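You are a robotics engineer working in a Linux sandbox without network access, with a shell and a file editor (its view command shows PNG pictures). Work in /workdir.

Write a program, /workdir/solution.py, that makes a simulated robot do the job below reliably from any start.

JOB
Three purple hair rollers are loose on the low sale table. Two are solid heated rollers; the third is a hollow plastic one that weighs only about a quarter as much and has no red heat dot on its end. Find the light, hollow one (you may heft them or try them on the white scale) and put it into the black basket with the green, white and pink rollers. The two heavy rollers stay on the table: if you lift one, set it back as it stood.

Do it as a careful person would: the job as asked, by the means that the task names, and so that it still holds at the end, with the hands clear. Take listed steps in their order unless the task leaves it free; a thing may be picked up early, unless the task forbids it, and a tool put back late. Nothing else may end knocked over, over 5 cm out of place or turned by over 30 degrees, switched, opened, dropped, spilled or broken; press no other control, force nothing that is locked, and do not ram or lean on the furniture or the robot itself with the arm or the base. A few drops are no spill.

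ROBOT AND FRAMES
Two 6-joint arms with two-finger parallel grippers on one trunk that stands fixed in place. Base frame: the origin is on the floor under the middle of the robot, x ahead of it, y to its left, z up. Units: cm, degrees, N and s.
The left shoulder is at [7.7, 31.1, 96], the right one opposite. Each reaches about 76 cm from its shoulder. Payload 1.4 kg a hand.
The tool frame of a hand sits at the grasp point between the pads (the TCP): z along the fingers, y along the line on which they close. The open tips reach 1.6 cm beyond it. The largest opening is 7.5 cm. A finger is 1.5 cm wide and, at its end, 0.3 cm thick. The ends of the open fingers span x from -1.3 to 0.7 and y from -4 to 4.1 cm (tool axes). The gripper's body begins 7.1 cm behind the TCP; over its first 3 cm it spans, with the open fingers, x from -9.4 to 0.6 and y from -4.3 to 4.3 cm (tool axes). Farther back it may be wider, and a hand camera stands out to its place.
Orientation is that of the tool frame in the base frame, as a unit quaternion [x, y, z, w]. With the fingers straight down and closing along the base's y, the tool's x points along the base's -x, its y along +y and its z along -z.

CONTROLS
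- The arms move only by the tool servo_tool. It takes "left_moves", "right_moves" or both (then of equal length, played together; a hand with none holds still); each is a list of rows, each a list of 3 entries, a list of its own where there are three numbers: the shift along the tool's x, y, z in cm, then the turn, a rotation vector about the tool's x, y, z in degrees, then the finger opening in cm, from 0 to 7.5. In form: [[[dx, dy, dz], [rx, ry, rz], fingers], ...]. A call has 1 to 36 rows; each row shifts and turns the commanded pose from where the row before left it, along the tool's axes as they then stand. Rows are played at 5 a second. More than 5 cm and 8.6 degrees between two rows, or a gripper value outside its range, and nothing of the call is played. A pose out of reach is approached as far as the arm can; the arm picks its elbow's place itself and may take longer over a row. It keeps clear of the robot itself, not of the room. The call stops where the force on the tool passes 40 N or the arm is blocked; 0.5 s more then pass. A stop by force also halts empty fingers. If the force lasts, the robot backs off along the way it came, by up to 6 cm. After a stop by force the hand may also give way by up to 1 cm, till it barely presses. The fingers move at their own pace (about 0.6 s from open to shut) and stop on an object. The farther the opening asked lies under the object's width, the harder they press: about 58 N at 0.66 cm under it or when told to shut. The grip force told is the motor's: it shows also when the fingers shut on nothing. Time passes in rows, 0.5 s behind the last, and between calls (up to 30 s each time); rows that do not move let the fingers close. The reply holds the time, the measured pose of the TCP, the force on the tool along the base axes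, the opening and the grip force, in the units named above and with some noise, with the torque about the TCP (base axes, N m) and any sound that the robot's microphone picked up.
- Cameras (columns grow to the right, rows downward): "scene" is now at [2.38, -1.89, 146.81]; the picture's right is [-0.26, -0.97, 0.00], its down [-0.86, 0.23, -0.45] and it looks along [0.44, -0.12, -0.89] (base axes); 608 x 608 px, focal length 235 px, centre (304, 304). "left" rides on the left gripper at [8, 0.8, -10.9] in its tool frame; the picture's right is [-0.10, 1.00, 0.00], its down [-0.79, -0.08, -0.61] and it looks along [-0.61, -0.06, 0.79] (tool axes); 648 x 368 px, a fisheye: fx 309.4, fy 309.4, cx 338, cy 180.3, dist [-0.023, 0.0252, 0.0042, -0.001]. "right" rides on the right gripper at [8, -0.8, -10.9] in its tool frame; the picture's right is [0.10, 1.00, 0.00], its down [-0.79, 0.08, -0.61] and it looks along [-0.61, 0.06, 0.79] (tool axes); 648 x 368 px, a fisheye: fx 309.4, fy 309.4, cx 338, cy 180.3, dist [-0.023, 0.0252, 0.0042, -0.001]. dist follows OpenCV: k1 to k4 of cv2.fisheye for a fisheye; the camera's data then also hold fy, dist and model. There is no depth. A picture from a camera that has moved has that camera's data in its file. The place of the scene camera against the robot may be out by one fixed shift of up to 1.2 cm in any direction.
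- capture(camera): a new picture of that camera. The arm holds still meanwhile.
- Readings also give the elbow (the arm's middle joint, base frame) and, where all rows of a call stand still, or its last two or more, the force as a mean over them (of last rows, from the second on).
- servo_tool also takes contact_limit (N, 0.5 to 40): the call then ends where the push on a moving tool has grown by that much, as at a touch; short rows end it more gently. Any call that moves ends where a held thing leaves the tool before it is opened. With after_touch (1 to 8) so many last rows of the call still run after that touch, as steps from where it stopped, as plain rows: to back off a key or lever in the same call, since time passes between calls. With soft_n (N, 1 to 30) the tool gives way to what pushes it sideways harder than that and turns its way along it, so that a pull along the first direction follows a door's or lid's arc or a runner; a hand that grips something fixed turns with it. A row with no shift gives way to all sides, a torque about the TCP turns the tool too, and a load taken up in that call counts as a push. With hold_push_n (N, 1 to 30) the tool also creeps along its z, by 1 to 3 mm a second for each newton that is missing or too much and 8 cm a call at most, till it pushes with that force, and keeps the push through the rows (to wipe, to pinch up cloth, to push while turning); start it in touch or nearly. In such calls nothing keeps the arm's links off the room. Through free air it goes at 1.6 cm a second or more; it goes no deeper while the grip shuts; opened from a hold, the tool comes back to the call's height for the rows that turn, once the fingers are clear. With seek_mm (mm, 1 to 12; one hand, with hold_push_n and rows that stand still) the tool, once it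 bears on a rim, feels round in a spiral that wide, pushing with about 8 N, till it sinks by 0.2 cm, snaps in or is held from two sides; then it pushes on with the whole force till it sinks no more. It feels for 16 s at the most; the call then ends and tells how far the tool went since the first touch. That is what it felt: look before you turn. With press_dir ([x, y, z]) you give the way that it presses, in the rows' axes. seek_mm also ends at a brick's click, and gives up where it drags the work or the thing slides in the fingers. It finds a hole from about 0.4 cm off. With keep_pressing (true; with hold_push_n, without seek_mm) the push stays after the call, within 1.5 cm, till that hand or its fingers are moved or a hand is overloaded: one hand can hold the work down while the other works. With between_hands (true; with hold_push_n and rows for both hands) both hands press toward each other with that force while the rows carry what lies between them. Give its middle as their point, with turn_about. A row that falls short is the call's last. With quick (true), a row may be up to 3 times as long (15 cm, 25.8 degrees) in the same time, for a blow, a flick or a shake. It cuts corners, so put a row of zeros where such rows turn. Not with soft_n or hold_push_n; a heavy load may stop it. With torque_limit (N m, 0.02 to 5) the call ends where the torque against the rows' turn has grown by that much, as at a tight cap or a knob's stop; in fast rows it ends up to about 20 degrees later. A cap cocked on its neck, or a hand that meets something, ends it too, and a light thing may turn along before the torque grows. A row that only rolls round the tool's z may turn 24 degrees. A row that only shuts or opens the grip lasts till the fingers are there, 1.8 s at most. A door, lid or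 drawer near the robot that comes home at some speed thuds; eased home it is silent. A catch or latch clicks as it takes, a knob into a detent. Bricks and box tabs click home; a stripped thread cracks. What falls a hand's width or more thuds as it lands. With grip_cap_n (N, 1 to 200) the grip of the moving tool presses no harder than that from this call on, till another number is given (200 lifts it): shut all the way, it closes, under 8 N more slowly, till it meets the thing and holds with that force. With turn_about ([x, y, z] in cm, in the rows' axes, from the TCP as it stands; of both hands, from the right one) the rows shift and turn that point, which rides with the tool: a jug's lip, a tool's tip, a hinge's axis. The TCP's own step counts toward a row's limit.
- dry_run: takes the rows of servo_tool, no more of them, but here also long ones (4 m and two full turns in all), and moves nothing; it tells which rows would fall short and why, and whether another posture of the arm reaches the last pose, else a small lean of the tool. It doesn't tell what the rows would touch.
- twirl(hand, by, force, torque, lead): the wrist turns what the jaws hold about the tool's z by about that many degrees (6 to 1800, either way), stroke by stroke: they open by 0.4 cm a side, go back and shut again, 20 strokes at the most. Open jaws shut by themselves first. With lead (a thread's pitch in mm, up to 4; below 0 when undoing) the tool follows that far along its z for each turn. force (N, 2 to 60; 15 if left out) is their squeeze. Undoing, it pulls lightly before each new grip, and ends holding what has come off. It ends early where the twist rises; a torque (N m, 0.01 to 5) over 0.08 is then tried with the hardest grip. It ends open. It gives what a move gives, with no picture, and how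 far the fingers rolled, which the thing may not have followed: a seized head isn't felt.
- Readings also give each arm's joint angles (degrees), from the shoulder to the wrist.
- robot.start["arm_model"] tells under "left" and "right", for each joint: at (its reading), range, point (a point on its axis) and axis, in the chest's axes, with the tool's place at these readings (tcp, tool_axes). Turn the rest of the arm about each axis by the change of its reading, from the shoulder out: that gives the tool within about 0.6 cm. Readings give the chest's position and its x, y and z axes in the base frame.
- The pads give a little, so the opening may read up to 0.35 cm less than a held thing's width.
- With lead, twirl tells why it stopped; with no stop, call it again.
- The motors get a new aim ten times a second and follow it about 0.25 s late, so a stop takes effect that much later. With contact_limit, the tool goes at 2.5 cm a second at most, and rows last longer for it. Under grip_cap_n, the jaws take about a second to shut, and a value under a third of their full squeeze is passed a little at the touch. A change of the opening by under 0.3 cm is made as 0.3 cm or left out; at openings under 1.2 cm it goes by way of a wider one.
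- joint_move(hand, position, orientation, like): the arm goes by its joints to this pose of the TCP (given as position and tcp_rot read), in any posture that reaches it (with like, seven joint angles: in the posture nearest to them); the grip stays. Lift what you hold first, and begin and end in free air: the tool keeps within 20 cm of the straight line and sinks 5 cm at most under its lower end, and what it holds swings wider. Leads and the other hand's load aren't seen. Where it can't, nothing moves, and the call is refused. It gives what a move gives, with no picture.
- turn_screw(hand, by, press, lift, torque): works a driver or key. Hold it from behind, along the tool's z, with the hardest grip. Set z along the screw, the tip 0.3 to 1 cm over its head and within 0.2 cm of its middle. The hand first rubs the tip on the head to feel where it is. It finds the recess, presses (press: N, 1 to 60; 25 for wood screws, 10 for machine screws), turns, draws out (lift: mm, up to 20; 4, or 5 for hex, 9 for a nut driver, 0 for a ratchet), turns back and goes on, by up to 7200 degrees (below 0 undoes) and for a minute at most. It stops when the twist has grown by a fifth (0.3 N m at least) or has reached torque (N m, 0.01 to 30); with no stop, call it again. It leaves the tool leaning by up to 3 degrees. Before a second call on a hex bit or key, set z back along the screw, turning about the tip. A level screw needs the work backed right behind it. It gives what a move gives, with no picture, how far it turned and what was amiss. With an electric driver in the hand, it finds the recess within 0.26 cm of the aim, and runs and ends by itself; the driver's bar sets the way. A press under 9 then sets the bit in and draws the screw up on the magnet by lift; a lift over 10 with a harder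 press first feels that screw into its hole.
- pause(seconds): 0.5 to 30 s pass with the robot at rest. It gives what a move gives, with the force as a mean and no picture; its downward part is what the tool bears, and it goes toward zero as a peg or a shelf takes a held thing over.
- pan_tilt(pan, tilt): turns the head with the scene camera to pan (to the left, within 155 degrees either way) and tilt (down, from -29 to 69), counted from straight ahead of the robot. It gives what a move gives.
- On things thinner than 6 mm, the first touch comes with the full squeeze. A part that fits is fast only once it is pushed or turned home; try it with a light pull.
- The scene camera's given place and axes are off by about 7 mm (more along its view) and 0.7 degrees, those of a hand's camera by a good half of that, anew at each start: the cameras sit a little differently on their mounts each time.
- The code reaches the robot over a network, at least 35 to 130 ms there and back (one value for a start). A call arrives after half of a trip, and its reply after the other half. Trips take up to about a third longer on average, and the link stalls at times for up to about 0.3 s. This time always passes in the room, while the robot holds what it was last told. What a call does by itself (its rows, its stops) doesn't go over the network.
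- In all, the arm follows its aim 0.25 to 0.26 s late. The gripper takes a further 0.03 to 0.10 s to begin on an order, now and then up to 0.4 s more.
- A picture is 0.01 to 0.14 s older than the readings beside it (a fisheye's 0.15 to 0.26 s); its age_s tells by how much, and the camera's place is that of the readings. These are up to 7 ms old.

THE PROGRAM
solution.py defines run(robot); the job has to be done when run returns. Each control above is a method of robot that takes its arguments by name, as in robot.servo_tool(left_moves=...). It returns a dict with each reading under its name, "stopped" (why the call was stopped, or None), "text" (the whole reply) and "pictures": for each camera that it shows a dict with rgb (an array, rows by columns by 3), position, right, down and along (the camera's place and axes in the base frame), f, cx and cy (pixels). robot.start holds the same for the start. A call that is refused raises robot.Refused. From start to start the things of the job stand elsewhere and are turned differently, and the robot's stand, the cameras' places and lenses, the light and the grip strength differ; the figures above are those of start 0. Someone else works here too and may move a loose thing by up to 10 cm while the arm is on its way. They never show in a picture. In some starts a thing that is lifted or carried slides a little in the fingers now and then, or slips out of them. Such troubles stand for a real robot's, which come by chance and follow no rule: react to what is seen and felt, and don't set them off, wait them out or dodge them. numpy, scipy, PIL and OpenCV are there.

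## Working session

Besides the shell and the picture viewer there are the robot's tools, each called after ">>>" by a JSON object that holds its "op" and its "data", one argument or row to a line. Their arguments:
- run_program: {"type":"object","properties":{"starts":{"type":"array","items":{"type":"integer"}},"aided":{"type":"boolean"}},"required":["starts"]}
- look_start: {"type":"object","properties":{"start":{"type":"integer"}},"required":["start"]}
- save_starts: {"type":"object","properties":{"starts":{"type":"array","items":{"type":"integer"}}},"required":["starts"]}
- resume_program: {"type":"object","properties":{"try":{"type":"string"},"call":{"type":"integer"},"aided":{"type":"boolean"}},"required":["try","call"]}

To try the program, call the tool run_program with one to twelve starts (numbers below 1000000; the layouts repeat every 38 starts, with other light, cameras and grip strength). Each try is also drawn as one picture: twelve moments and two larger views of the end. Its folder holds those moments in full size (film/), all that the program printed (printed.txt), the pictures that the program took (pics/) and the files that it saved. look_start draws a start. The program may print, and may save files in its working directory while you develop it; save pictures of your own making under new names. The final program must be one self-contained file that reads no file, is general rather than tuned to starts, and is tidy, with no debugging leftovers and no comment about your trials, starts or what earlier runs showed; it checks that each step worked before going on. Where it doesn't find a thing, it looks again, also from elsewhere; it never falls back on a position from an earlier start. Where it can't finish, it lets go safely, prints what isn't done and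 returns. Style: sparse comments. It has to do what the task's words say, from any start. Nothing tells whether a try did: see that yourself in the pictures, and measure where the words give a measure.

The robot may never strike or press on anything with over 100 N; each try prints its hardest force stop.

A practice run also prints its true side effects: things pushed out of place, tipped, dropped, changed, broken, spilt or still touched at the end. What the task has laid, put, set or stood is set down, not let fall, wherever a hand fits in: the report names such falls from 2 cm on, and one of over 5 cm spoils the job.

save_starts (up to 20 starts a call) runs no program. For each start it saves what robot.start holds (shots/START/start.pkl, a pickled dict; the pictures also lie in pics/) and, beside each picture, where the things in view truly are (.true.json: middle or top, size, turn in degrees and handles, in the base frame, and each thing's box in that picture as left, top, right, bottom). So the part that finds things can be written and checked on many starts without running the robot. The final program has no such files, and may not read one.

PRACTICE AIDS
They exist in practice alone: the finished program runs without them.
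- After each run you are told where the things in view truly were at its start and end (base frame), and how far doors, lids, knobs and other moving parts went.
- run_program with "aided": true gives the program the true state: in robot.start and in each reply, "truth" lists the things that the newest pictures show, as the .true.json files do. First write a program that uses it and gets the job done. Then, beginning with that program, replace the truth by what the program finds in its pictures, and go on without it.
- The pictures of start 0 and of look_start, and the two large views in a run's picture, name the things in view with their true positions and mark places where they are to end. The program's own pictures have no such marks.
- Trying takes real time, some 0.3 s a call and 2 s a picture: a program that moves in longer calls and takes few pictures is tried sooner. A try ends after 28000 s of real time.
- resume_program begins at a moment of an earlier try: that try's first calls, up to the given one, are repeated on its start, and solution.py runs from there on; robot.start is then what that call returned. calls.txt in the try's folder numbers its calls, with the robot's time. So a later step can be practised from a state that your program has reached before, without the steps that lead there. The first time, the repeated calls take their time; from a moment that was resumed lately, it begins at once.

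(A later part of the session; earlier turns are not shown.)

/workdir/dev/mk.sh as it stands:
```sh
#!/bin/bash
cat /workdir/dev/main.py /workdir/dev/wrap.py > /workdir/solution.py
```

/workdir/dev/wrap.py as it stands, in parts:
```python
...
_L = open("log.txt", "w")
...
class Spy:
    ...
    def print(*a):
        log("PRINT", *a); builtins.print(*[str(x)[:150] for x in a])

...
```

```bash
cd /workdir; sed -n 850,1249p dev/main.py; cat dev/wrap.py
```

```text
        spots, inset = world.table
        free = world.distance(spots + (TABLE + 2) * UP, ("hollow",), table=False) > 4
        free &= world.outside_basket(spots + RIM * UP) > 3
        self.spots, relayed = spots[free], []
        if free.any():
            centres = self.spots + roller.centre[2] * UP
            self.onward = np.min([self.picks(final.hand, centres, final.grip, OPEN)[1] + final.cost
                                  for final in cheapest(finals, 4)], 0)
            self.onward += (relay_cost + 1.5 * np.exp(-inset[free] / 3)
                            + 0.004 * np.linalg.norm(centres - roller.centre, axis=1))
            for hand in SIDE:
                for pick in cheapest([pick for pick in picks if pick.hand == hand], 3):
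                    costs = self.puts(hand, pick.grip, self.spots, 16)[1] + self.onward
                    relayed.append(pick._replace(cost=pick.cost + costs.min()))
        return cheapest(direct + relayed, 1)[0]

    def place(self, hand, basket=True, table=True):
        """Where best to set the roller down as it is held now, and at what cost."""
        grip, options = self.world["grip"], []
        if basket:
            options.append(self.puts(hand, grip, None, 600))
        if table and len(self.spots):
            places, costs = self.puts(hand, grip, self.spots, 24)
            options.append((places, costs + np.minimum(self.onward, 10)))
        if not options:
            return None, UNREACHABLE
        places, costs = (np.concatenate(part) for part in zip(*options))
        return places[costs.argmin()], costs.min()

    def sweep(self, hand, start, end):
        """Poses from one to another: straight where the arm can, else by its joints."""
        twist = turn_between(start[1], end[1])
        count = int(max(np.linalg.norm(end[0] - start[0]) / 0.7, np.linalg.norm(twist) / 1.5)) + 2
        share = np.linspace(0, 1, count)[:, None]
        p, rot = start[0] + share * (end[0] - start[0]), start[1] @ turn(share * twist)
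        margin = reach_margin(hand, *self.commanded(hand, p, rot))
        if margin.min() < min(margin[0], margin[-1], 0.3) - 0.1:
            first, last = (joints_for(hand, *self.commanded(hand, *pose))[0] for pose in (start, end))
            p, rot = corrected(*links_for(hand, first + share * (last - first))[1:], self.world[hand])
        return p, rot

    def within_reach(self, hand, p, rot):
        inward = unit(arm_base(hand) - (p - rot @ WRIST_TO_TCP)) * [1, 1, 0]
        for _ in range(40):
            if reach_margin(hand, *self.commanded(hand, p, rot)) > 0.2:
                break
            p = p + 0.4 * inward
        return p, rot

    def route(self, hand, start, end, opening):
        """Waypoints to a pose, by the lowest way that keeps clear of things."""
        balls = self.carried(hand, opening)

        def gaps(waypoints):
            legs = [self.sweep(hand, a, b) for a, b in zip([start] + waypoints, waypoints)]
            return np.concatenate([self.clearance(balls, *leg) for leg in legs])

        def aloft(pose, height):
            if height <= pose[0][2]:
                return []
            return [self.within_reach(hand, *raised(*pose, lift))
                    for lift in np.arange(height - pose[0][2], 0, -5)[::-1]]

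        ends = min(self.clearance(balls, *start), self.clearance(balls, *end))
        rated = []
        for height in (0, *np.arange(TABLE + 8, TABLE + 27, 2)):
            rise, fall = aloft(start, height), aloft(end, height)[::-1]
            waypoints = rise + fall + [end]
            cruise = self.clearance(balls, *self.sweep(hand, (rise or [start])[-1], (fall + [end])[0]))
            worst = min(gaps(waypoints).min() - min(ends, 1.5) + 0.3, cruise.min() - 2)
            if worst >= 0:
                return waypoints
            rated.append((worst, waypoints))
        return max(rated, key=lambda option: option[0])[1]


# Doing it

class Job:
    def __init__(self, robot):
        self.robot = robot
        self.readings = dict(robot.start)
        self.world = World()
        self.planner = Planner(self.world)
        self.fingers = {hand: OPEN for hand in SIDE}
        self.lead = {hand: np.zeros(6) for hand in SIDE}
        self.last_seen_from = {}
        self.toward = self.readings["head pan, tilt"][0]
        self.mounts = {}
        for hand in SIDE:
            view = View(hand, robot.start["pictures"][hand], self.reading(hand))
            self.mounts[hand] = view.mount, view.mount_axes

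    def reading(self, hand):
        return (np.array(self.readings[hand + "_position"], float),
                Rotation.from_quat(self.readings[hand + "_tcp_rot"]).as_matrix())

    def pose(self, hand):
        return corrected(*self.reading(hand), self.world[hand])

    def opening(self, hand):
        return self.readings[hand + "_opening"]

    def servo(self, hand, rows, **options):
        for k in range(0, len(rows), 36):
            reply = self.robot.servo_tool(**{hand + "_moves": rows[k:k + 36]}, **options)
            self.readings.update(reply)
            if reply["stopped"]:
                self.lead[hand] = np.zeros(6)
            if self.world.holder == hand and self.opening(hand) < 2.5:
                self.world.holder = None
                raise Retry("the roller slipped out of the fingers")
            if reply["stopped"]:
                raise Retry("the move was " + reply["stopped"])

    def move(self, hand, waypoints, step=2.5, start=None):
        """Through true tool poses at about `step` cm a row, leading each joint by its play."""
        legs = [self.planner.sweep(hand, a, b) for a, b in zip([start or self.pose(hand)] + waypoints, waypoints)]
        p, rot = self.planner.commanded(hand, *(np.concatenate(part) for part in zip(*legs)))
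        effort = np.maximum(np.linalg.norm(np.diff(p, axis=0), axis=1) / step,
                            np.linalg.norm(turn_between(rot[:-1], rot[1:]), axis=1) / (2 * step))
        effort = np.r_[0, np.cumsum(effort + 1e-6)]
        share = np.linspace(0, 1, int(1.3 * effort[-1]) + 4)
        share -= 0.6 * np.sin(2 * np.pi * share) / (2 * np.pi)
        joints = np.array([np.interp(share * effort[-1], effort, joint) for joint in joints_for(hand, p, rot)[0].T]).T
        leads = [self.lead[hand]]
        for change in np.diff(joints, axis=0):
            leads.append(np.clip(leads[-1] + 8 * change, -JOINT_PLAY, JOINT_PLAY))
        self.lead[hand] = leads[-1]
        _, p, rot = links_for(hand, joints + leads)
        shifts = apply(rot[:-1].swapaxes(1, 2), np.diff(p, axis=0))
        rows = [[shift.tolist(), twist.tolist(), self.fingers[hand]]
                for shift, twist in zip(shifts, turn_between(rot[:-1], rot[1:]))]
        self.servo(hand, rows + [[[0, 0, 0], [0, 0, 0], self.fingers[hand]]])

    def step(self, hand, pose):
        """A short, slow move; it is taken back if the hand is held up."""
        before = self.pose(hand)
        if np.linalg.norm(pose[0] - before[0]) > 8 or np.linalg.norm(turn_between(before[1], pose[1])) > 18:
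            raise Retry("the hand is too far from its aim")
        self.move(hand, [pose], 0.8)
        if self.pose(hand)[0][2] - pose[0][2] > 1.5:
            self.move(hand, [before], 0.8, start=pose)
            raise Retry("something is in the hand's way")

    def descend(self, hand, target, lifts, slant, watch=()):
        """Down to `target()`; each step also makes up for the last, so the joints need not reverse."""
        for _ in range(3):
            for lift in lifts:
                self.step(hand, raised(*target(), lift, slant))
                self.look(hand, watch)
            miss = self.pose(hand)[0] - target()[0]
            if abs(miss[2]) < 0.35 and np.hypot(miss[0], miss[1]) < 0.55:
                return
            lifts = (0,) if miss[2] > 0.2 else (2.2, 0.9, 0)
        if np.linalg.norm(miss) > 0.9:
            raise Retry("the hand does not get to its aim")

    def withdraw(self, hand):
        """Straight up, till the hand and what it holds are above everything on the table."""
        p, rot = self.pose(hand)
        balls = self.planner.carried(hand, self.opening(hand))
        lift = RIM + 0.5 - (p[2] + balls[:, :3] @ rot[2] - balls[:, 3]).min()
        if lift > 0.5:
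            self.move(hand, [self.planner.within_reach(hand, *raised(p, rot, part))
                             for part in np.arange(lift, 0, -3)[::-1]], 1.0)

    def travel(self, hand, pose):
        self.move(hand, self.planner.route(hand, self.pose(hand), pose, self.opening(hand)),
                  1.8 if self.world.holder == hand else 2.5)

    def set_fingers(self, hand, opening):
        self.fingers[hand] = float(opening)
        self.servo(hand, [[[0, 0, 0], [0, 0, 0], float(opening)]] * 2, grip_cap_n=GRIP_FORCE)

    def view(self, camera):
        picture = self.robot.capture(camera=camera)["pictures"][camera]
        groups = []
        if camera == "scene":
            view = View(camera, picture, (np.array(picture["position"]), View.axes_of(picture)))
            for hand in SIDE:
                p, rot = self.pose(hand)
                parts = hand_parts(hand, self.opening(hand))
                if self.world.holder == hand:
                    parts.append(roller_points(self.world["grip"]))
                groups += [np.c_[p + part[:, :3] @ rot.T, part[:, 3] + 0.5] for part in parts]
                links = np.c_[links_for(hand, joints_for(hand, *self.reading(hand))[0])[0], [5, 6, 6, 8]]
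                groups += [links[k:k + 2] for k in range(3)]
            view.clear = view.blanked(groups, view.eye(self.world[camera]), 2)
            return view
        mount, mount_axes = self.mounts[camera]
        rot = View.axes_of(picture) @ mount_axes.T
        p = picture["position"] - rot @ mount
        view = View(camera, picture, (p, rot))
        groups = [np.c_[p + part[:, :3] @ rot.T, part[:, 3]]
                  for part in hand_parts(camera, self.opening(camera))[:3]]
        view.clear = view.blanked(groups, view.eye(np.zeros(6)), 8)
        last_p, last_rot = self.last_seen_from.get(camera, (p, rot))
        change = np.linalg.norm(p - last_p) + 0.5 * np.linalg.norm(turn_between(last_rot, rot))
        self.world.loosen(camera, [0.1 + 0.008 * change] * 3 + [0.2 + 0.025 * change] * 3)
        self.last_seen_from[camera] = p, rot
        return view

    def look(self, camera, watch=()):
        """Take in a new picture and make sure that it shows things where they were."""
        view = self.view(camera)
        if self.world.holder == camera and self.world.misfits(view, "grip"):
            raise Retry("the roller has slid in the fingers")
        return self.take_in(view, watch)

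    def take_in(self, view, watch=()):
        lost = self.world.update(self.without_load(view))
        lost |= {name for name in watch if self.world.misfits(view, name)}
        if lost:
            self.world.known -= lost
            raise Retry("not where it was: " + ", ".join(sorted(lost)))
        return view

    def without_load(self, view):
        if self.world.holder == view.camera:
            balls = roller_points(self.world["grip"])
            balls[:, :3] = view.frame[0] + balls[:, :3] @ view.frame[1].T
            view.clear = view.blanked([balls], view.eye(np.zeros(6)), 8)
        return view

    def park(self, hand):
        """Beside the head camera's line of sight to the table, the hand camera facing it."""
        base, sign = arm_base(hand), SIDE[hand]
        aside = sign * base @ level(self.toward + 90)
        swing = self.toward + sign * np.degrees(np.arcsin(np.clip((31 - aside) / 28, -1, 0.7)))
        p = base + 26 * level(swing) + 4 * UP
        pose = p, tool_axes(bearing(70 * level(self.toward) - p), 15)
        if np.linalg.norm(self.pose(hand)[0] - p) < 2.5:
            return
        if "basket" in self.world.known:
            self.travel(hand, pose)
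        else:
            self.move(hand, [pose])

    def survey(self):
        """With the free hands aside, find everything; look from elsewhere for what is missing."""
        world = self.world
        pan, tilt = self.readings["head pan, tilt"]
        for k, offset in enumerate((0, 0, -20, 20, -40, 40)):
            if k:
                if "basket" in world.known:
                    self.toward = float(np.clip(bearing(world["basket"]) + offset / 3, -50, 10))
                    pan = self.toward
                self.readings.update(self.robot.pan_tilt(pan=float(pan + offset), tilt=52))
                world.loosen("scene", [0.5] * 3 + [0.3] * 3)
            for hand in SIDE:
                if hand != world.holder:
                    self.park(hand)
            if any(self.find_all(self.without_load(self.view(camera))) for camera in ("scene", *SIDE)[:3 if world.table else 1]):
                return
        raise GiveUp("could not find the basket and the three purple rollers")

    def find_all(self, view):
        world = self.world
        wanted = {"basket", *ROLLERS} - ({"hollow"} if world.holder else set())
        if world.table:
            world.update(view)
        found_before = set(world.known)
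        if "basket" not in world.known and not world.find_basket(view):
            return False
        if not world.table and not world.identify(view):
            return False
        for name in sorted(wanted - world.known):
            world.find_roller(view, name, world["basket"], 50, may_lie=True)
        if world.known != found_before:
            world.update(view)
        if not world.table and world.known == wanted:
            world.map_table(view)
        return world.known == wanted

    def pick(self, plan):
        world, planner, hand = self.world, self.planner, plan.hand
        heading = plan.heading

        def target():
            square = "hollow" in world.lying
            return planner.pick_pose(world.roller().centre,
                                     planner.square_heading(hand, plan.grip) if square else heading, plan.grip)

        self.set_fingers(hand, plan.opening)
        self.travel(hand, raised(*planner.pick_pose(world.roller().centre, heading, plan.grip),
                                 TABLE + 12.5 - world.roller().centre[2] - np.linalg.norm(plan.grip[:3]), 1.0))
        self.look("scene")
        contrast = world.dot_contrast(self.look(hand, ["hollow"]), "hollow")
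        if contrast is not None and contrast > 3 * DOT_CONTRAST:
            world.table = None
            raise Retry("this roller has a red dot")
        heading = planner.picks(hand, world.roller().centre, plan.grip, plan.opening, heading, 8)[0][0]
        self.descend(hand, target, (6, 3.5, 1.2, 0)["hollow" not in world.lying:], 1.0, ["hollow"])
        p, rot = self.pose(hand)
        grip = np.r_[rot.T @ (world.roller().centre - p) * [1, 0, 1], plan.grip[3:]]
        self.set_fingers(hand, 0)
        if abs(self.opening(hand) - held_width(grip)) > 0.8:
            raise Retry("the fingers did not close on the roller")
        world.reset("grip", grip, [0.1, 0.3, 0.1, 1, 1])
        world.known.discard("hollow")
        world.holder = hand
        self.move(hand, [planner.within_reach(hand, *raised(*self.pose(hand), 2.8))], 0.8)

    def check_grip(self, hand):
        view = self.view(hand)
        if not self.world.measure_grip(view):
            raise Retry("cannot make out how the roller sits in the fingers")
        return view

    def put(self, hand, basket=True):
        world, planner = self.world, self.planner

        def target():
            return planner.put_pose(place, world["grip"])

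        self.check_grip(hand)
        table = True
        for _ in range(3):
            place, cost = planner.place(hand, basket, table)
            if cost > UNREACHABLE / 2:
                raise Retry("there is no way to set the roller down as it is held")
            basket = world.outside_basket(world.in_basket_frame(place[0], place[1])) < 0
            table = not basket
            lifts = (8.8, 7.3, 3.5, 1.2, 0) if basket else (2.8, 1.2, 0)
            above = planner.within_reach(hand, *raised(*target(), lifts[0]))
            p, rot = self.pose(hand)
            if np.linalg.norm(above[0] - p) < 2.5 and np.linalg.norm(turn_between(rot, above[1])) < 8:
                break
            self.travel(hand, above)
            self.look("scene")
            self.take_in(self.check_grip(hand))
        self.descend(hand, target, lifts[1:], 0.0)
        self.let_go(hand)

    def let_go(self, hand):
        world = self.world
        p, rot = self.pose(hand)
        centre, axis = held_pose(world["grip"])
        world.holder = None
        world.reset("hollow", [*(p + rot @ centre)[:2], bearing(rot @ axis)], [0.7, 0.7, 10])
        world.known.add("hollow")
        world.lying -= {"hollow"}
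        if abs(rot[2] @ axis) < 0.5:
            world.lying.add("hollow")
        self.set_fingers(hand, release_opening(world["grip"]))
        self.withdraw(hand)

    def back_off(self):
        for hand in SIDE:
            if hand != self.world.holder and self.fingers[hand] == 0 and self.opening(hand) > 1:
                self.set_fingers(hand, min(self.opening(hand) + SLACK, OPEN))
            self.withdraw(hand)

    def delivered(self):
        return self.world.outside_basket(self.world.roller().centre) < -1

    def do(self):
        world = self.world
        puts, troubled = 0, False
        for _ in range(12):
            try:
                if troubled:
                    self.back_off()
                self.survey()
                if not world.holder:
                    if self.delivered():
                        return
                    for hand in SIDE:
                        self.look(hand)
                    plan = self.planner.plan(0.3 + puts)
                    if plan.cost > UNREACHABLE / 2:
                        raise GiveUp("the hollow roller is out of reach")
                    self.pick(plan)
                self.put(world.holder)
                puts, troubled = puts + 1, False
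            except Retry as trouble:
                print("Trying again:", trouble)
                troubled = True
        raise GiveUp("the hollow roller is still not in the basket")

    def stand_down(self):
        """Leave whatever is held on the table and take the hands away."""
        for action in (self.back_off, lambda: self.world.holder and self.put(self.world.holder, basket=False),
                       lambda: [self.park(hand) for hand in SIDE if hand != self.world.holder]):
            try:
                action()
            except (Retry, self.robot.Refused) as trouble:
                print("While standing down:", trouble)


def run(robot):
    job = Job(robot)
    try:
        job.do()
        print("Done: the hollow roller is in the basket.")
    except (GiveUp, robot.Refused) as trouble:
        job.stand_down()
        print("Not done:", trouble)


# ---- development wrapper ----
import pickle, time, traceback, copy
np.set_printoptions(suppress=True, precision=2, linewidth=200)
_L = open("log.txt", "w")
_REC = []
_SNAP = {}
def log(*a):
    print(*a, file=_L, flush=True)

class Spy:
    def __init__(s, robot):
        s.r = robot; s.start = robot.start; s.Refused = robot.Refused; s.n = 0; s.truth = robot.start.get("truth"); s.t = 0; s.pics = 0
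        _REC.append(("start", {}, {k: v for k, v in robot.start.items()}))
    def __getattr__(s, name):
        f = getattr(s.r, name)
        def call(**kw):
            s.n += 1
            try:
                r = f(**kw)
            except s.Refused as e:
                log(f"#{s.n} {name} REFUSED {e}"); raise
            _REC.append((name, kw, r))
            if r.get("truth"): s.truth = r["truth"]
            s.t = r.get("time_s", s.t)
            if name == "servo_tool":
                h = "left" if "left_moves" in kw else "right"
                log(f"#{s.n} t={s.t} {h} {len(kw[h+'_moves'])} rows -> {r[h+'_position']} op {r[h+'_opening']} gf {r[h+'_gripper_force']} F {r[h+'_ft_force']} {r['stopped'] or ''}",
                    *[l for l in r["text"].splitlines() if any(w in l.lower() for w in ("sound", "short", "heard", "thud", "left the"))])
            elif name == "capture":
                s.pics += 1
            else:
                log(f"#{s.n} {name} {kw}")
            return r
        return call

def _overlay(world, view, n):
    img = cv2.cvtColor(view.picture["rgb"], cv2.COLOR_RGB2BGR).copy()
    img[view.clear == 0] = (img[view.clear == 0] * 0.7).astype(np.uint8) + np.uint8([40, 0, 0])
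    img = cv2.resize(img, None, fx=2, fy=2, interpolation=cv2.INTER_CUBIC)
    eye = view.eye(world[view.camera])
    for name in sorted(world.known) + ['grip'] * (world.holder == view.camera):
        for thing in world.parts(name, view=view):
            for u, v in view.project(outline(thing, eye[0])[0], eye):
                if abs(u) < 2000 and abs(v) < 2000:
                    cv2.circle(img, (int(2 * u + 1), int(2 * v + 1)), 1, (0, 255, 255) if name in ("hollow", "grip") else (0, 0, 255), -1)
    cv2.imwrite(f"v{n:03d}_{view.camera}.jpg", img, [cv2.IMWRITE_JPEG_QUALITY, 80])

def _install(spy, job):
    update = World.update
    def upd(self, view):
        _SNAP[spy.n] = (copy.deepcopy(self.__dict__), view.camera, view.frame, np.packbits(view.clear > 0))
        t = time.process_time()
        lost = update(self, view)
        t = time.process_time() - t
        out = f"#{spy.n} see {view.camera} {t:.1f}s err {self[view.camera]} lost {lost or ''}"
        cands = [t for t in spy.truth or [] if t["name"] == "hair roller"]
        est = None
        if self.holder:
            p, rot = job.pose(self.holder); est = p + rot @ self["grip"][:3]
            out += f" grip {self['grip']}"
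        elif "hollow" in self.known:
            est = self.roller().centre
        if est is not None:
            out += f" hollow {est}"
            if cands:
                c = min(cands, key=lambda t: np.linalg.norm(t["centre"] - est))
                out += f" off {est - c['centre']} tilt {c.get('tilt')}"
        for t in spy.truth or []:
            if t["name"] == "roller basket" and "basket" in self.known:
                e = self["basket"] - [*t["centre"][:2], t["yaw"]]; e[2] = (e[2] + 90) % 180 - 90
                out += f" basket off {e}"
        log(out)
        _overlay(self, view, spy.n)
        return lost
    World.update = upd
    def trace(cls, name, show=lambda r: ""):
        f = getattr(cls, name)
        def g(self, *a, **k):
            t = time.process_time()
            if cls is Job: log(f"> {name}", *[x for x in a if isinstance(x, str)])
            r = f(self, *a, **k)
            if show(r): log(f"< {name} {time.process_time()-t:.1f}s {show(r)}")
            return r
        setattr(cls, name, g)
    trace(Planner, "plan", lambda p: f"{p.hand} cost {p.cost:.2f} grip {p.grip} heading {p.heading:.0f} op {p.opening}")
    trace(Planner, "route", lambda w: " ".join(str(p) for p, _ in w))
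    trace(Planner, "place", lambda r: f"{r[0]} cost {r[1]:.2f}")
    trace(World, "dot_contrast", lambda r: r is not None and f"{r:.3f}")
    trace(World, "measure_grip", lambda r: f"{r} {job.world['grip']}")
    for name in ("pick", "put", "survey", "back_off", "let_go"):
        trace(Job, name)
    move = Job.move
    def mv(self, hand, waypoints, *a, **k):
        move(self, hand, waypoints, *a, **k)
        p, rot = self.pose(hand)
        gap = self.planner.clearance(np.vstack(hand_parts(hand, self.opening(hand))), p[None], rot[None], ("hollow",))[0]
        log(f"   miss {p - waypoints[-1][0]} {np.linalg.norm(turn_between(rot, waypoints[-1][1])):.1f} gap {gap:.2f}")
    Job.move = mv
    misfits = World.misfits
    def mf(self, view, name):
        _, _, _, seen, found = self.trace(view, self.parts(name, view=view)[0], 3)
        log(f"   fit {name} {found.sum()}/{seen.sum()}")
        r = misfits(self, view, name)
        if r: _overlay(self, view, spy.n)
        return r
    World.misfits = mf
    absent = World.absent
    def ab(self, view, name):
        p = self.presence(view, name)
        if p[2] > 0.2: log(f"   presence {name} {p}")
        return absent(self, view, name)
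    World.absent = ab
    import builtins
    global print
    def print(*a):
        log("PRINT", *a); builtins.print(*[str(x)[:150] for x in a])

_run = run
def run(robot):
    spy = Spy(robot)
    init = Job.__init__
    def init2(self, robot):
        init(self, robot); _install(spy, self)
    Job.__init__ = init2
    try:
        _run(spy)
    except Exception:
        log(traceback.format_exc()); print(traceback.format_exc()[-600:])
    print("calls", spy.n, "pictures", spy.pics, "t", spy.t)
    pickle.dump(_REC, open("rec.pkl", "wb")); pickle.dump(_SNAP, open("snap.pkl", "wb"))
```

```bash
cd /workdir; dev/mk.sh; python -c "import ast;ast.parse(open('solution.py').read())"
```

```text
(no output)
```

>>> {"op": "run_program", "data": {
  "starts": [0,2,4,9],
  "aided": true
}}

```text
start 0: the program crashed; ended at 0 s after 0 calls; force stops 0; side effects: none; picture: runs/007_start0/film.png
truly, at the start (base frame, cm): hair roller middle [65.5, 11.3, 73.2], turned 3.0 degrees; roller basket middle [65.6, -9.7, 75.0], turned 167.0 degrees; heated roller middle [48.6, 8.4, 73.0], turned 77.0 degrees; heated roller middle [75.3, 12.2, 73.0], turned 53.0 degrees; hair clip box middle [24.4, 67.0, 86.7], turned -4.0 degrees; hair net box middle [35.2, 66.2, 88.5], turned -7.0 degrees; perm rod box middle [12.3, 67.9, 85.0], turned -2.0 degrees; hair net box middle [36.4, 66.1, 118.0], turned -4.0 degrees; hair bead box middle [-1.0, 68.8, 88.5], turned -6.0 degrees; hair roller middle [57.1, -11.3, 73.5], turned 167.0 degrees; hair roller middle [58.7, -4.5, 73.5], turned 167.0 degrees
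truly, at the end (base frame, cm): hair roller middle [65.5, 11.3, 73.2], turned 3.0 degrees; roller basket middle [65.6, -9.7, 75.0], turned 167.0 degrees; heated roller middle [48.6, 8.4, 73.0], turned 77.0 degrees; heated roller middle [75.3, 12.2, 73.0], turned 53.0 degrees; hair clip box middle [24.4, 67.0, 86.7], turned -4.0 degrees; hair net box middle [35.2, 66.2, 88.5], turned -7.0 degrees; perm rod box middle [12.3, 67.9, 85.0], turned -2.0 degrees; hair net box middle [36.4, 66.1, 118.0], turned -4.0 degrees; hair bead box middle [-1.0, 68.8, 88.5], turned -6.0 degrees; hair roller middle [57.1, -11.3, 73.5], turned 167.0 degrees; hair roller middle [58.7, -4.5, 73.5], turned 167.0 degrees
Traceback (most recent call last):
  File "solution.py", line 1377, in run
    _run(spy)
    ~~~~^^^^^
  File "solution.py", line 1245, in run
    job.do()
    ~~~~~~^^
  File "solution.py", line 1215, in do
    self.survey()
    ~~~~~~~~~~~^^
  File "solution.py", line 1331, in g
    if cls is Job: log(f"> {name}", *[x for x in a if isinstance(x, str)])
                   ~~~^^^^^^^^^^^^^^^^^^^^^^^^^^^^^^^^^^^^^^^^^^^^^^^^^^^^
  File "solution.py", line 1259, in log
    print(*a, file=_L, flush=True)
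    ~~~~~^^^^^^^^^^^^^^^^^^^^^^^^^
TypeError: print() got an unexpected keyword argument 'file'

During handling of the above exception, another exception occurred:

Traceback (most recent call last):
  File "solution.py", line 1379, in run
    log(traceback.format_exc()); print(traceback.format_exc()[-600:])
    ~~~^^^^^^^^^^^^^^^^^^^^^^^^
  File "solution.py", line 1259, in log
    print(*a, file=_L, flush=True)
    ~~~~~^^^^^^^^^^^^^^^^^^^^^^^^^
TypeError: print() got an unexpected keyword argument 'file'

start 2: the program crashed; ended at 0 s after 0 calls; force stops 0; side effects: none; picture: runs/007_start2/film.png
truly, at the start (base frame, cm): hair roller middle [69.3, 8.1, 73.2], turned 105.0 degrees; roller basket middle [68.0, -10.5, 75.0], turned 93.0 degrees; heated roller middle [64.0, 15.9, 73.0], turned -159.0 degrees; heated roller middle [81.5, 13.9, 73.0], turned -172.0 degrees; hair roller middle [64.6, -13.4, 73.5], turned 93.0 degrees; hair roller middle [65.0, -18.7, 73.5], turned 93.0 degrees; hair roller middle [64.0, -2.8, 73.5], turned 93.0 degrees
truly, at the end (base frame, cm): hair roller middle [69.3, 8.1, 73.2], turned 105.0 degrees; roller basket middle [68.0, -10.5, 75.0], turned 93.0 degrees; heated roller middle [64.0, 15.9, 73.0], turned -159.0 degrees; heated roller middle [81.5, 13.9, 73.0], turned -172.0 degrees; hair roller middle [64.6, -13.4, 73.5], turned 93.0 degrees; hair roller middle [65.0, -18.7, 73.5], turned 93.0 degrees; hair roller middle [64.0, -2.8, 73.5], turned 93.0 degrees
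Traceback (most recent call last):
  File "solution.py", line 1377, in run
    _run(spy)
    ~~~~^^^^^
  File "solution.py", line 1245, in run
    job.do()
    ~~~~~~^^
  File "solution.py", line 1215, in do
    self.survey()
    ~~~~~~~~~~~^^
  File "solution.py", line 1331, in g
    if cls is Job: log(f"> {name}", *[x for x in a if isinstance(x, str)])
                   ~~~^^^^^^^^^^^^^^^^^^^^^^^^^^^^^^^^^^^^^^^^^^^^^^^^^^^^
  File "solution.py", line 1259, in log
    print(*a, file=_L, flush=True)
    ~~~~~^^^^^^^^^^^^^^^^^^^^^^^^^
TypeError: print() got an unexpected keyword argument 'file'

During handling of the above exception, another exception occurred:

Traceback (most recent call last):
  File "solution.py", line 1379, in run
    log(traceback.format_exc()); print(traceback.format_exc()[-600:])
    ~~~^^^^^^^^^^^^^^^^^^^^^^^^
  File "solution.py", line 1259, in log
    print(*a, file=_L, flush=True)
    ~~~~~^^^^^^^^^^^^^^^^^^^^^^^^^
TypeError: print() got an unexpected keyword argument 'file'

start 4: the program crashed; ended at 0 s after 0 calls; force stops 0; side effects: none; picture: runs/007_start4/film.png
truly, at the start (base frame, cm): hair roller middle [68.6, -1.3, 73.2], turned -66.0 degrees; roller basket middle [69.7, -20.3, 75.0], turned -12.0 degrees; heated roller middle [49.7, -6.4, 73.0], turned -73.0 degrees; heated roller middle [86.5, 4.2, 73.0], turned -117.0 degrees; hair clip box middle [27.7, 62.4, 86.7], turned -6.0 degrees; hair net box middle [38.5, 61.3, 88.5], turned -8.0 degrees; perm rod box middle [15.7, 63.5, 85.0], turned -3.0 degrees; hair net box middle [39.6, 61.2, 118.0], turned -5.0 degrees; hair bead box middle [2.4, 64.8, 88.5], turned -8.0 degrees; hair roller middle [61.1, -22.0, 73.5], turned -12.0 degrees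; hair roller middle [62.6, -15.2, 73.5], turned -12.0 degrees; hair roller middle [66.3, -23.1, 73.5], turned -12.0 degrees; hair roller middle [67.8, -16.3, 73.5], turned -12.0 degrees
truly, at the end (base frame, cm): hair roller middle [68.6, -1.3, 73.2], turned -66.0 degrees; roller basket middle [69.7, -20.3, 75.0], turned -12.0 degrees; heated roller middle [49.7, -6.4, 73.0], turned -73.0 degrees; heated roller middle [86.5, 4.2, 73.0], turned -117.0 degrees; hair clip box middle [27.7, 62.4, 86.7], turned -6.0 degrees; hair net box middle [38.5, 61.3, 88.5], turned -8.0 degrees; perm rod box middle [15.7, 63.5, 85.0], turned -3.0 degrees; hair net box middle [39.6, 61.2, 118.0], turned -5.0 degrees; hair bead box middle [2.4, 64.8, 88.5], turned -8.0 degrees; hair roller middle [61.1, -22.0, 73.5], turned -12.0 degrees; hair roller middle [62.6, -15.2, 73.5], turned -12.0 degrees; hair roller middle [66.3, -23.1, 73.5], turned -12.0 degrees; hair roller middle [67.8, -16.3, 73.5], turned -12.0 degrees
Traceback (most recent call last):
  File "solution.py", line 1377, in run
    _run(spy)
    ~~~~^^^^^
  File "solution.py", line 1245, in run
    job.do()
    ~~~~~~^^
  File "solution.py", line 1215, in do
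    self.survey()
    ~~~~~~~~~~~^^
  File "solution.py", line 1331, in g
    if cls is Job: log(f"> {name}", *[x for x in a if isinstance(x, str)])
                   ~~~^^^^^^^^^^^^^^^^^^^^^^^^^^^^^^^^^^^^^^^^^^^^^^^^^^^^
  File "solution.py", line 1259, in log
    print(*a, file=_L, flush=True)
    ~~~~~^^^^^^^^^^^^^^^^^^^^^^^^^
TypeError: print() got an unexpected keyword argument 'file'

During handling of the above exception, another exception occurred:

Traceback (most recent call last):
  File "solution.py", line 1379, in run
    log(traceback.format_exc()); print(traceback.format_exc()[-600:])
    ~~~^^^^^^^^^^^^^^^^^^^^^^^^
  File "solution.py", line 1259, in log
    print(*a, file=_L, flush=True)
    ~~~~~^^^^^^^^^^^^^^^^^^^^^^^^^
TypeError: print() got an unexpected keyword argument 'file'

start 9: the program crashed; ended at 0 s after 0 calls; force stops 0; side effects: none; picture: runs/007_start9/film.png
truly, at the start (base frame, cm): hair roller middle [73.9, 16.0, 73.2], turned 179.0 degrees; roller basket middle [59.1, -6.5, 75.0], turned -3.0 degrees; heated roller middle [72.9, 10.1, 73.0], turned -81.0 degrees; heated roller middle [80.3, 12.8, 73.0], turned -71.0 degrees; hair roller middle [50.9, -9.6, 73.5], turned -3.0 degrees; hair roller middle [51.2, -2.6, 73.5], turned -3.0 degrees; hair roller middle [56.2, -9.9, 73.5], turned -3.0 degrees; hair roller middle [56.5, -2.9, 73.5], turned -3.0 degrees; hair roller middle [66.8, -10.4, 73.5], turned -3.0 degrees
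truly, at the end (base frame, cm): hair roller middle [73.9, 16.0, 73.2], turned 179.0 degrees; roller basket middle [59.1, -6.5, 75.0], turned -3.0 degrees; heated roller middle [72.9, 10.1, 73.0], turned -81.0 degrees; heated roller middle [80.3, 12.8, 73.0], turned -71.0 degrees; hair roller middle [50.9, -9.6, 73.5], turned -3.0 degrees; hair roller middle [51.2, -2.6, 73.5], turned -3.0 degrees; hair roller middle [56.2, -9.9, 73.5], turned -3.0 degrees; hair roller middle [56.5, -2.9, 73.5], turned -3.0 degrees; hair roller middle [66.8, -10.4, 73.5], turned -3.0 degrees
Traceback (most recent call last):
  File "solution.py", line 1377, in run
    _run(spy)
    ~~~~^^^^^
  File "solution.py", line 1245, in run
    job.do()
    ~~~~~~^^
  File "solution.py", line 1215, in do
    self.survey()
    ~~~~~~~~~~~^^
  File "solution.py", line 1331, in g
    if cls is Job: log(f"> {name}", *[x for x in a if isinstance(x, str)])
                   ~~~^^^^^^^^^^^^^^^^^^^^^^^^^^^^^^^^^^^^^^^^^^^^^^^^^^^^
  File "solution.py", line 1259, in log
    print(*a, file=_L, flush=True)
    ~~~~~^^^^^^^^^^^^^^^^^^^^^^^^^
TypeError: print() got an unexpected keyword argument 'file'

During handling of the above exception, another exception occurred:

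Traceback (most recent call last):
  File "solution.py", line 1379, in run
    log(traceback.format_exc()); print(traceback.format_exc()[-600:])
    ~~~^^^^^^^^^^^^^^^^^^^^^^^^
  File "solution.py", line 1259, in log
    print(*a, file=_L, flush=True)
    ~~~~~^^^^^^^^^^^^^^^^^^^^^^^^^
TypeError: print() got an unexpected keyword argument 'file'
```

```bash
cd /workdir; python - <<'E'
s=open('dev/wrap.py').read()
s=s.replace('''    print(*a, file=_L, flush=True)''','''    _L.write(" ".join(str(x) for x in a) + "\\n"); _L.flush()''')
open('dev/wrap.py','w').write(s)
E
dev/mk.sh
```

```text
(no output)
```

>>> {"op": "run_program", "data": {
  "starts": [0],
  "aided": true
}}

```text
start 0: the program ran to its end; ended at 112 s after 59 calls; force stops 0; side effects: none; picture: runs/008_start0/film.png
truly, at the start (base frame, cm): hair roller middle [65.5, 11.3, 73.2], turned 3.0 degrees; roller basket middle [65.6, -9.7, 75.0], turned 167.0 degrees; heated roller middle [48.6, 8.4, 73.0], turned 77.0 degrees; heated roller middle [75.3, 12.2, 73.0], turned 53.0 degrees; hair clip box middle [24.4, 67.0, 86.7], turned -4.0 degrees; hair net box middle [35.2, 66.2, 88.5], turned -7.0 degrees; perm rod box middle [12.3, 67.9, 85.0], turned -2.0 degrees; hair net box middle [36.4, 66.1, 118.0], turned -4.0 degrees; hair bead box middle [-1.0, 68.8, 88.5], turned -6.0 degrees; hair roller middle [57.1, -11.3, 73.5], turned 167.0 degrees; hair roller middle [58.7, -4.5, 73.5], turned 167.0 degrees
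truly, at the end (base frame, cm): hair roller middle [62.8, -9.1, 73.5], turned 25.0 degrees; roller basket middle [65.6, -9.7, 75.0], turned 167.0 degrees; heated roller middle [48.6, 8.4, 73.0], turned 77.0 degrees; heated roller middle [75.3, 12.2, 73.0], turned 53.0 degrees; hair net box middle [35.2, 66.2, 88.5], turned -7.0 degrees
Done: the hollow roller is in the basket.
calls 59 pictures 29 t 111.7
```

```bash
cd /workdir; cut -c1-220 runs/008_start0/log.txt
```

```text
> survey
#1 t=4.1 left 17 rows -> [31.15, 23.63, 99.71] op 7.5 gf 0.1 F [-3.0, 1.9, -3.0] 
   miss [-0.06 -0.02 -0.29] 0.7 gap 18.06
#2 t=8.2 right 17 rows -> [29.87, -39.89, 99.68] op 7.5 gf 0.1 F [-2.7, 2.2, -1.9] 
   miss [-0.15  0.05 -0.32] 0.8 gap 18.02
< dot_contrast 0.0s -0.004
< dot_contrast 0.0s 0.127
< dot_contrast 0.0s 0.065
#3 see scene 0.1s err [-0.09 -0.34  0.34 -0.52 -0.02  0.08] lost  hollow [66.86 11.71 73.2 ] off [1.36 0.41 0.  ] tilt 0 basket off [ 1.26  0.44 -0.42]
#4 see left 0.1s err [-0.1   0.28 -0.27 -2.75  0.66 -0.34] lost  hollow [66.39 11.37 73.2 ] off [0.89 0.07 0.  ] tilt 0 basket off [ 0.9   0.15 -0.33]
#5 see right 0.1s err [-0.06 -0.    0.06 -0.8   3.51  0.02] lost  hollow [66.32 11.3  73.2 ] off [0.82 0.   0.  ] tilt 0 basket off [ 0.78  0.08 -0.39]
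< plan 2.9s left cost 1.64 grip [ 1.04  0.    1.08 44.    0.  ] heading -17 op 7.5
> pick
#6 t=13.3 left 2 rows -> [31.15, 23.63, 99.71] op 7.5 gf 0.0 F [-2.5, 0.7, -2.7] 
< route 0.0s [61.13 12.86 82.5 ]
#7 t=18.3 left 22 rows -> [61.27, 12.62, 82.76] op 7.5 gf 0.0 F [-5.5, 2.2, 0.3] 
   miss [0.1  0.04 0.51] 0.1 gap 3.08
#8 see scene 0.2s err [ 0.15 -0.31  0.31 -0.73  0.15 -0.04] lost  hollow [66.21 11.28 73.2 ] off [ 0.71 -0.02  0.  ] tilt 0 basket off [ 0.63  0.11 -0.38]
#9 see left 0.2s err [-0.18  0.36  0.12 -1.88  0.21 -0.01] lost  hollow [66.02 11.2  73.2 ] off [ 0.52 -0.1   0.  ] tilt 0 basket off [ 0.54  0.07 -0.34]
   fit hollow 25/29
< dot_contrast 0.0s 0.003
#10 t=22.2 left 12 rows -> [63.46, 11.76, 78.24] op 7.5 gf 0.0 F [-6.3, 2.0, 1.5] 
   miss [0.08 0.11 0.07] 0.4 gap 3.00
#11 see left 0.2s err [-0.17  0.42  0.2  -1.78 -0.07 -0.27] lost  hollow [65.95 11.2  73.2 ] off [ 0.45 -0.1   0.  ] tilt 0 basket off [ 0.55  0.05 -0.34]
   fit hollow 34/40
#12 t=24.8 left 8 rows -> [64.86, 11.06, 76.05] op 7.5 gf 0.1 F [-7.1, 1.6, 2.5] 
   miss [ 0.09 -0.08  0.12] 0.5 gap 3.13
#13 see left 0.2s err [-0.17  0.41  0.22 -1.81 -0.16 -0.38] lost  hollow [65.92 11.23 73.2 ] off [ 0.42 -0.07  0.  ] tilt 0 basket off [ 0.57  0.05 -0.34]
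   fit hollow 32/40
#14 t=27.0 left 6 rows -> [65.6, 11.01, 74.79] op 7.5 gf 0.0 F [-7.3, 3.1, 2.0] 
   miss [0.08 0.08 0.05] 0.2 gap 3.02
#15 see left 0.2s err [-0.17  0.32  0.23 -1.93 -0.23 -0.51] lost  hollow [65.93 11.31 73.2 ] off [0.43 0.01 0.  ] tilt 0 basket off [ 0.58  0.07 -0.33]
   fit hollow 34/40
#16 t=30.6 left 2 rows -> [65.57, 11.01, 74.78] op 4.3 gf 17.1 F [-2.0, 1.0, 0.8] 
#17 t=32.8 left 8 rows -> [65.61, 11.03, 77.27] op 4.3 gf 17.2 F [7.0, -2.3, -3.3] 
   miss [ 0.04  0.02 -0.3 ] 0.2 gap 3.30
> put left
   fit grip 18/25
   fit grip 26/28
< measure_grip 0.0s True [ 1.08 -0.28  1.06 44.33 -0.07]
< place 0.5s [18.86 -4.26 -2.87  0.    0.  ] cost 1.46
< route 0.1s [65.98 11.24 78.  ] [65.98 11.24 83.  ] [65.98 11.24 88.  ] [48.85 -0.87 88.  ] [48.85 -0.87 83.  ] [48.85 -0.87 78.  ] [48.85 -0.87 77.52]
#19 t=41.2 left 34 rows -> [48.41, -1.22, 77.6] op 4.3 gf 17.2 F [-3.0, 2.8, 1.8] 
   miss [-0.14 -0.05  0.03] 0.4 gap 3.24
#20 see scene 0.1s err [ 0.25 -0.39  0.19 -0.82  0.13 -0.1 ] lost  grip [ 1.08 -0.28  1.06 44.33 -0.07] hollow [48.67 -1.21 76.03] off [ 0.37  0.09 -0.07] tilt 3 basket off [ 0.49  0.03 -0.03]
   fit grip 27/28
   fit grip 27/28
< measure_grip 0.0s True [ 1.1  -0.29  0.97 45.   -0.06]
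#21 see left 0.1s err [-0.15  0.17  0.12 -1.29 -0.64  0.19] lost  grip [ 1.1  -0.29  0.97 45.   -0.06] hollow [48.54 -1.34 76.16] off [ 0.24 -0.04  0.06] tilt 3 basket off [ 0.45 -0.01 -0.07]
< place 0.3s [18.74 -4.43 -2.87  0.    0.  ] cost 1.46
#22 t=44.1 left 6 rows -> [48.66, -1.0, 75.86] op 4.3 gf 17.5 F [-3.5, 2.8, 2.5] 
   miss [-0.04  0.02  0.01] 0.1 gap 3.02
   fit grip 25/28
#23 see left 0.2s err [-0.15  0.14  0.13 -1.17 -0.61  0.17] lost  grip [ 1.1  -0.29  0.97 45.   -0.06] hollow [48.77 -1.15 74.41] off [ 0.27 -0.05  0.11] tilt 2 basket off [ 0.45 -0.   -0.07]
#24 t=46.2 left 5 rows -> [48.8, -1.1, 74.79] op 4.3 gf 17.1 F [-3.0, 2.3, 2.2] 
   miss [ 0.1  -0.11  0.14] 0.3 gap 2.92
   fit grip 24/28
#25 see left 0.2s err [-0.15  0.17  0.17 -1.19 -0.65  0.23] lost  grip [ 1.1  -0.29  0.97 45.   -0.06] hollow [48.92 -1.24 73.31] off [ 0.22 -0.14  0.01] tilt 2 basket off [ 0.45 -0.01 -0.07]
> let_go left
#26 t=48.6 left 2 rows -> [48.74, -1.19, 74.8] op 5.8 gf 0.0 F [-0.3, 0.7, -0.2] 
#27 t=51.8 left 13 rows -> [48.85, -1.07, 81.94] op 5.8 gf 0.0 F [2.2, -1.1, -1.7] 
   miss [ 0.11  0.12 -0.13] 0.3 gap 3.09
> survey
< route 0.0s [ 31.21  23.65 100.  ]
#28 t=56.9 left 22 rows -> [30.84, 23.64, 100.1] op 5.8 gf 0.1 F [0.0, -0.4, -2.1] 
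   miss [-0.13 -0.05 -0.02] 0.6 gap 18.33
#29 see scene 0.2s err [ 0.32 -0.51 -0.01 -0.99  0.15 -0.05] lost  hollow [49.17 -1.16 73.2 ] off [0.47 0.04 0.  ] tilt 0 basket off [ 0.36 -0.   -0.24]
#30 see left 0.2s err [ 0.06  0.42  0.06 -1.69  0.41  0.07] lost  hollow [49.07 -1.2  73.2 ] off [ 0.37 -0.    0.  ] tilt 0 basket off [ 0.37  0.03 -0.26]
#31 see right 0.2s err [ 0.1   0.06  0.17 -0.98  3.52  0.02] lost  hollow [49.07 -1.21 73.2 ] off [ 0.37 -0.01  0.  ] tilt 0 basket off [ 0.37  0.01 -0.26]
< plan 4.4s right cost 0.78 grip [ 1.11  0.    1.78 32.    0.  ] heading -13 op 7.5
> pick
#32 t=63.6 right 2 rows -> [29.87, -39.89, 99.69] op 7.5 gf 0.0 F [-2.5, 3.2, -2.1] 
< route 0.0s [45.35 -0.34 82.5 ]
#33 t=69.6 right 27 rows -> [45.56, -0.64, 82.97] op 7.5 gf 0.1 F [-3.6, -4.8, 0.1] 
   miss [ 0.24 -0.26  0.27] 0.6 gap 3.07
   presence heated1 [1.   0.31 0.38]
#34 see scene 0.2s err [ 0.47 -0.54 -0.18 -1.07  0.07 -0.05] lost  hollow [49.08 -1.16 73.2 ] off [0.38 0.04 0.  ] tilt 0 basket off [ 0.47 -0.03 -0.26]
   presence heated1 [0.56 0.31 0.25]
#35 see right 0.2s err [-0.47 -0.41  1.07  2.94  0.67 -1.93] lost  hollow [49.12 -1.19 73.2 ] off [0.42 0.01 0.  ] tilt 0 basket off [ 0.41  0.1  -0.05]
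   fit hollow 32/33
< dot_contrast 0.0s 0.004
#36 t=73.0 right 9 rows -> [46.44, -0.03, 79.45] op 7.5 gf 0.0 F [-1.4, -0.3, 1.2] 
   miss [-0.01  0.15 -0.02] 0.4 gap 3.29
#37 see right 0.2s err [-0.33 -0.37  1.18  2.53  0.74 -1.75] lost  hollow [49.13 -1.22 73.2 ] off [ 0.43 -0.02  0.  ] tilt 0 basket off [ 0.42  0.08 -0.08]
   fit hollow 36/38
#38 t=75.6 right 8 rows -> [47.67, -0.47, 77.45] op 7.5 gf 0.1 F [-4.1, -3.3, 2.4] 
   miss [-0.03  0.08  0.11] 0.3 gap 2.78
#39 see right 0.2s err [-0.28 -0.37  1.25  2.28  0.8  -1.66] lost  hollow [49.09 -1.23 73.2 ] off [ 0.39 -0.03  0.  ] tilt 0 basket off [ 0.41  0.08 -0.09]
   fit hollow 38/38
#40 t=77.8 right 6 rows -> [48.44, -0.76, 76.29] op 7.5 gf 0.0 F [-4.0, -1.4, 1.6] 
   miss [ 0.16 -0.05  0.08] 0.1 gap 2.05
#41 see right 0.2s err [-0.28 -0.36  1.25  2.19  0.86 -1.64] lost  hollow [49.07 -1.24 73.2 ] off [ 0.37 -0.04  0.  ] tilt 0 basket off [ 0.4   0.08 -0.09]
   fit hollow 38/38
#42 t=81.4 right 2 rows -> [48.56, -0.7, 76.31] op 4.19 gf 17.0 F [-2.0, -0.7, 1.7] 
#43 t=83.7 right 8 rows -> [48.33, -0.78, 78.75] op 4.14 gf 16.3 F [3.5, 2.7, -1.9] 
   miss [-0.21 -0.09 -0.34] 0.5 gap 3.09
> put right
   fit grip 12/25
   fit grip 24/26
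< measure_grip 0.0s True [ 1.63 -0.12  1.93 31.69  0.12]
< place 0.5s [  3.07   0.01 -11.79   0.     0.  ] cost 0.37
< route 0.1s [49.17 -1.3  78.  ] [49.17 -1.3  83.  ] [49.17 -1.3  88.  ] [63.4  -8.89 88.  ] [63.4  -8.89 84.8 ]
#45 t=90.1 right 25 rows -> [62.53, -8.25, 86.09] op 4.14 gf 16.4 F [-0.1, 1.2, 2.1] 
   miss [0.04 0.13 0.46] 0.6 gap 3.64
#46 see scene 0.2s err [ 0.64 -0.66 -0.29 -1.16 -0.05 -0.1 ] lost  grip [ 1.63 -0.12  1.93 31.69  0.12] hollow [63.23 -8.81 82.74] off [ 0.63 -0.41  0.34] tilt 5 basket off [ 0.3   0.11 -0.2 ]
   fit grip 26/26
   fit grip 26/26
< measure_grip 0.1s True [ 1.64 -0.12  1.98 31.48  0.1 ]
#47 see right 0.2s err [ 0.23 -0.14  1.47  1.7   1.48 -1.61] lost  grip [ 1.64 -0.12  1.98 31.48  0.1 ] hollow [63.07 -8.53 82.22] off [ 0.47 -0.13 -0.18] tilt 5 basket off [ 0.28  0.02 -0.47]
< place 0.4s [  3.05   0.01 -11.27   0.     0.  ] cost 0.37
#48 t=93.2 right 6 rows -> [62.52, -8.73, 84.28] op 4.14 gf 16.7 F [-7.0, -2.1, -0.5] 
   miss [-0.11 -0.03 -0.39] 0.4 gap 3.20
   fit grip 26/26
#49 see right 0.1s err [ 0.33 -0.02  1.36  1.96  1.13 -1.46] lost  grip [ 1.64 -0.12  1.98 31.48  0.1 ] hollow [62.86 -8.91 80.43] off [ 0.36 -0.01 -0.17] tilt 4 basket off [ 0.34 -0.02 -0.25]
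#50 t=95.9 right 9 rows -> [62.88, -8.89, 81.05] op 4.14 gf 15.9 F [-8.0, -2.8, 1.3] 
   miss [0.04 0.02 0.2 ] 0.4 gap 2.93
   fit grip 21/23
#51 see right 0.1s err [ 0.28  0.01  1.26  2.19  1.15 -1.5 ] lost  grip [ 1.64 -0.12  1.98 31.48  0.1 ] hollow [63.08 -9.02 77.31] off [ 0.38  0.08 -0.09] tilt 2 basket off [ 0.33 -0.03 -0.25]
#52 t=98.5 right 8 rows -> [63.08, -8.81, 78.71] op 4.14 gf 16.6 F [-4.0, -0.9, 1.0] 
   miss [0.21 0.17 0.26] 0.7 gap 1.92
   fit grip 9/11
#53 see right 0.1s err [ 0.29 -0.    1.21  2.22  1.17 -1.53] lost  grip [ 1.64 -0.12  1.98 31.48  0.1 ] hollow [63.17 -8.85 74.99] off [ 0.37  0.05 -0.11] tilt 1 basket off [ 0.35 -0.02 -0.29]
#54 t=100.7 right 6 rows -> [63.03, -8.97, 77.4] op 4.14 gf 16.3 F [1.4, 0.6, 1.4] 
   miss [ 0.09 -0.01  0.18] 0.5 gap 1.61
   fit grip 0/0
#55 see right 0.1s err [ 0.5   0.24  1.04  2.58  0.66 -1.09] lost  grip [ 1.64 -0.12  1.98 31.48  0.1 ] hollow [62.9  -8.75 73.72] off [ 0.2   0.35 -0.08] tilt 0 basket off [ 0.35 -0.02 -0.29]
> let_go right
#56 t=102.2 right 2 rows -> [62.94, -9.11, 77.06] op 5.84 gf 0.0 F [-6.6, -2.3, 1.2] 
#57 t=105.2 right 12 rows -> [62.53, -9.24, 82.7] op 5.84 gf 0.1 F [4.1, 1.6, -2.9] 
   miss [-0.37 -0.15 -0.58] 1.3 gap 3.52
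> survey
< route 0.0s [ 30.02 -39.94 100.  ]
#58 t=111.7 right 29 rows -> [30.04, -39.86, 101.18] op 5.84 gf 0.1 F [0.7, 1.8, -2.0] 
   miss [-0.27  0.25  0.05] 1.3 gap 18.39
#59 see scene 0.1s err [ 0.57 -0.74 -0.48 -1.29 -0.01 -0.02] lost  hollow [63.07 -8.97 73.5 ] off [0.27 0.13 0.  ] tilt 0 basket off [ 0.19  0.06 -0.4 ]
PRINT Done: the hollow roller is in the basket.
PRINT calls 59 pictures 29 t 111.7
```

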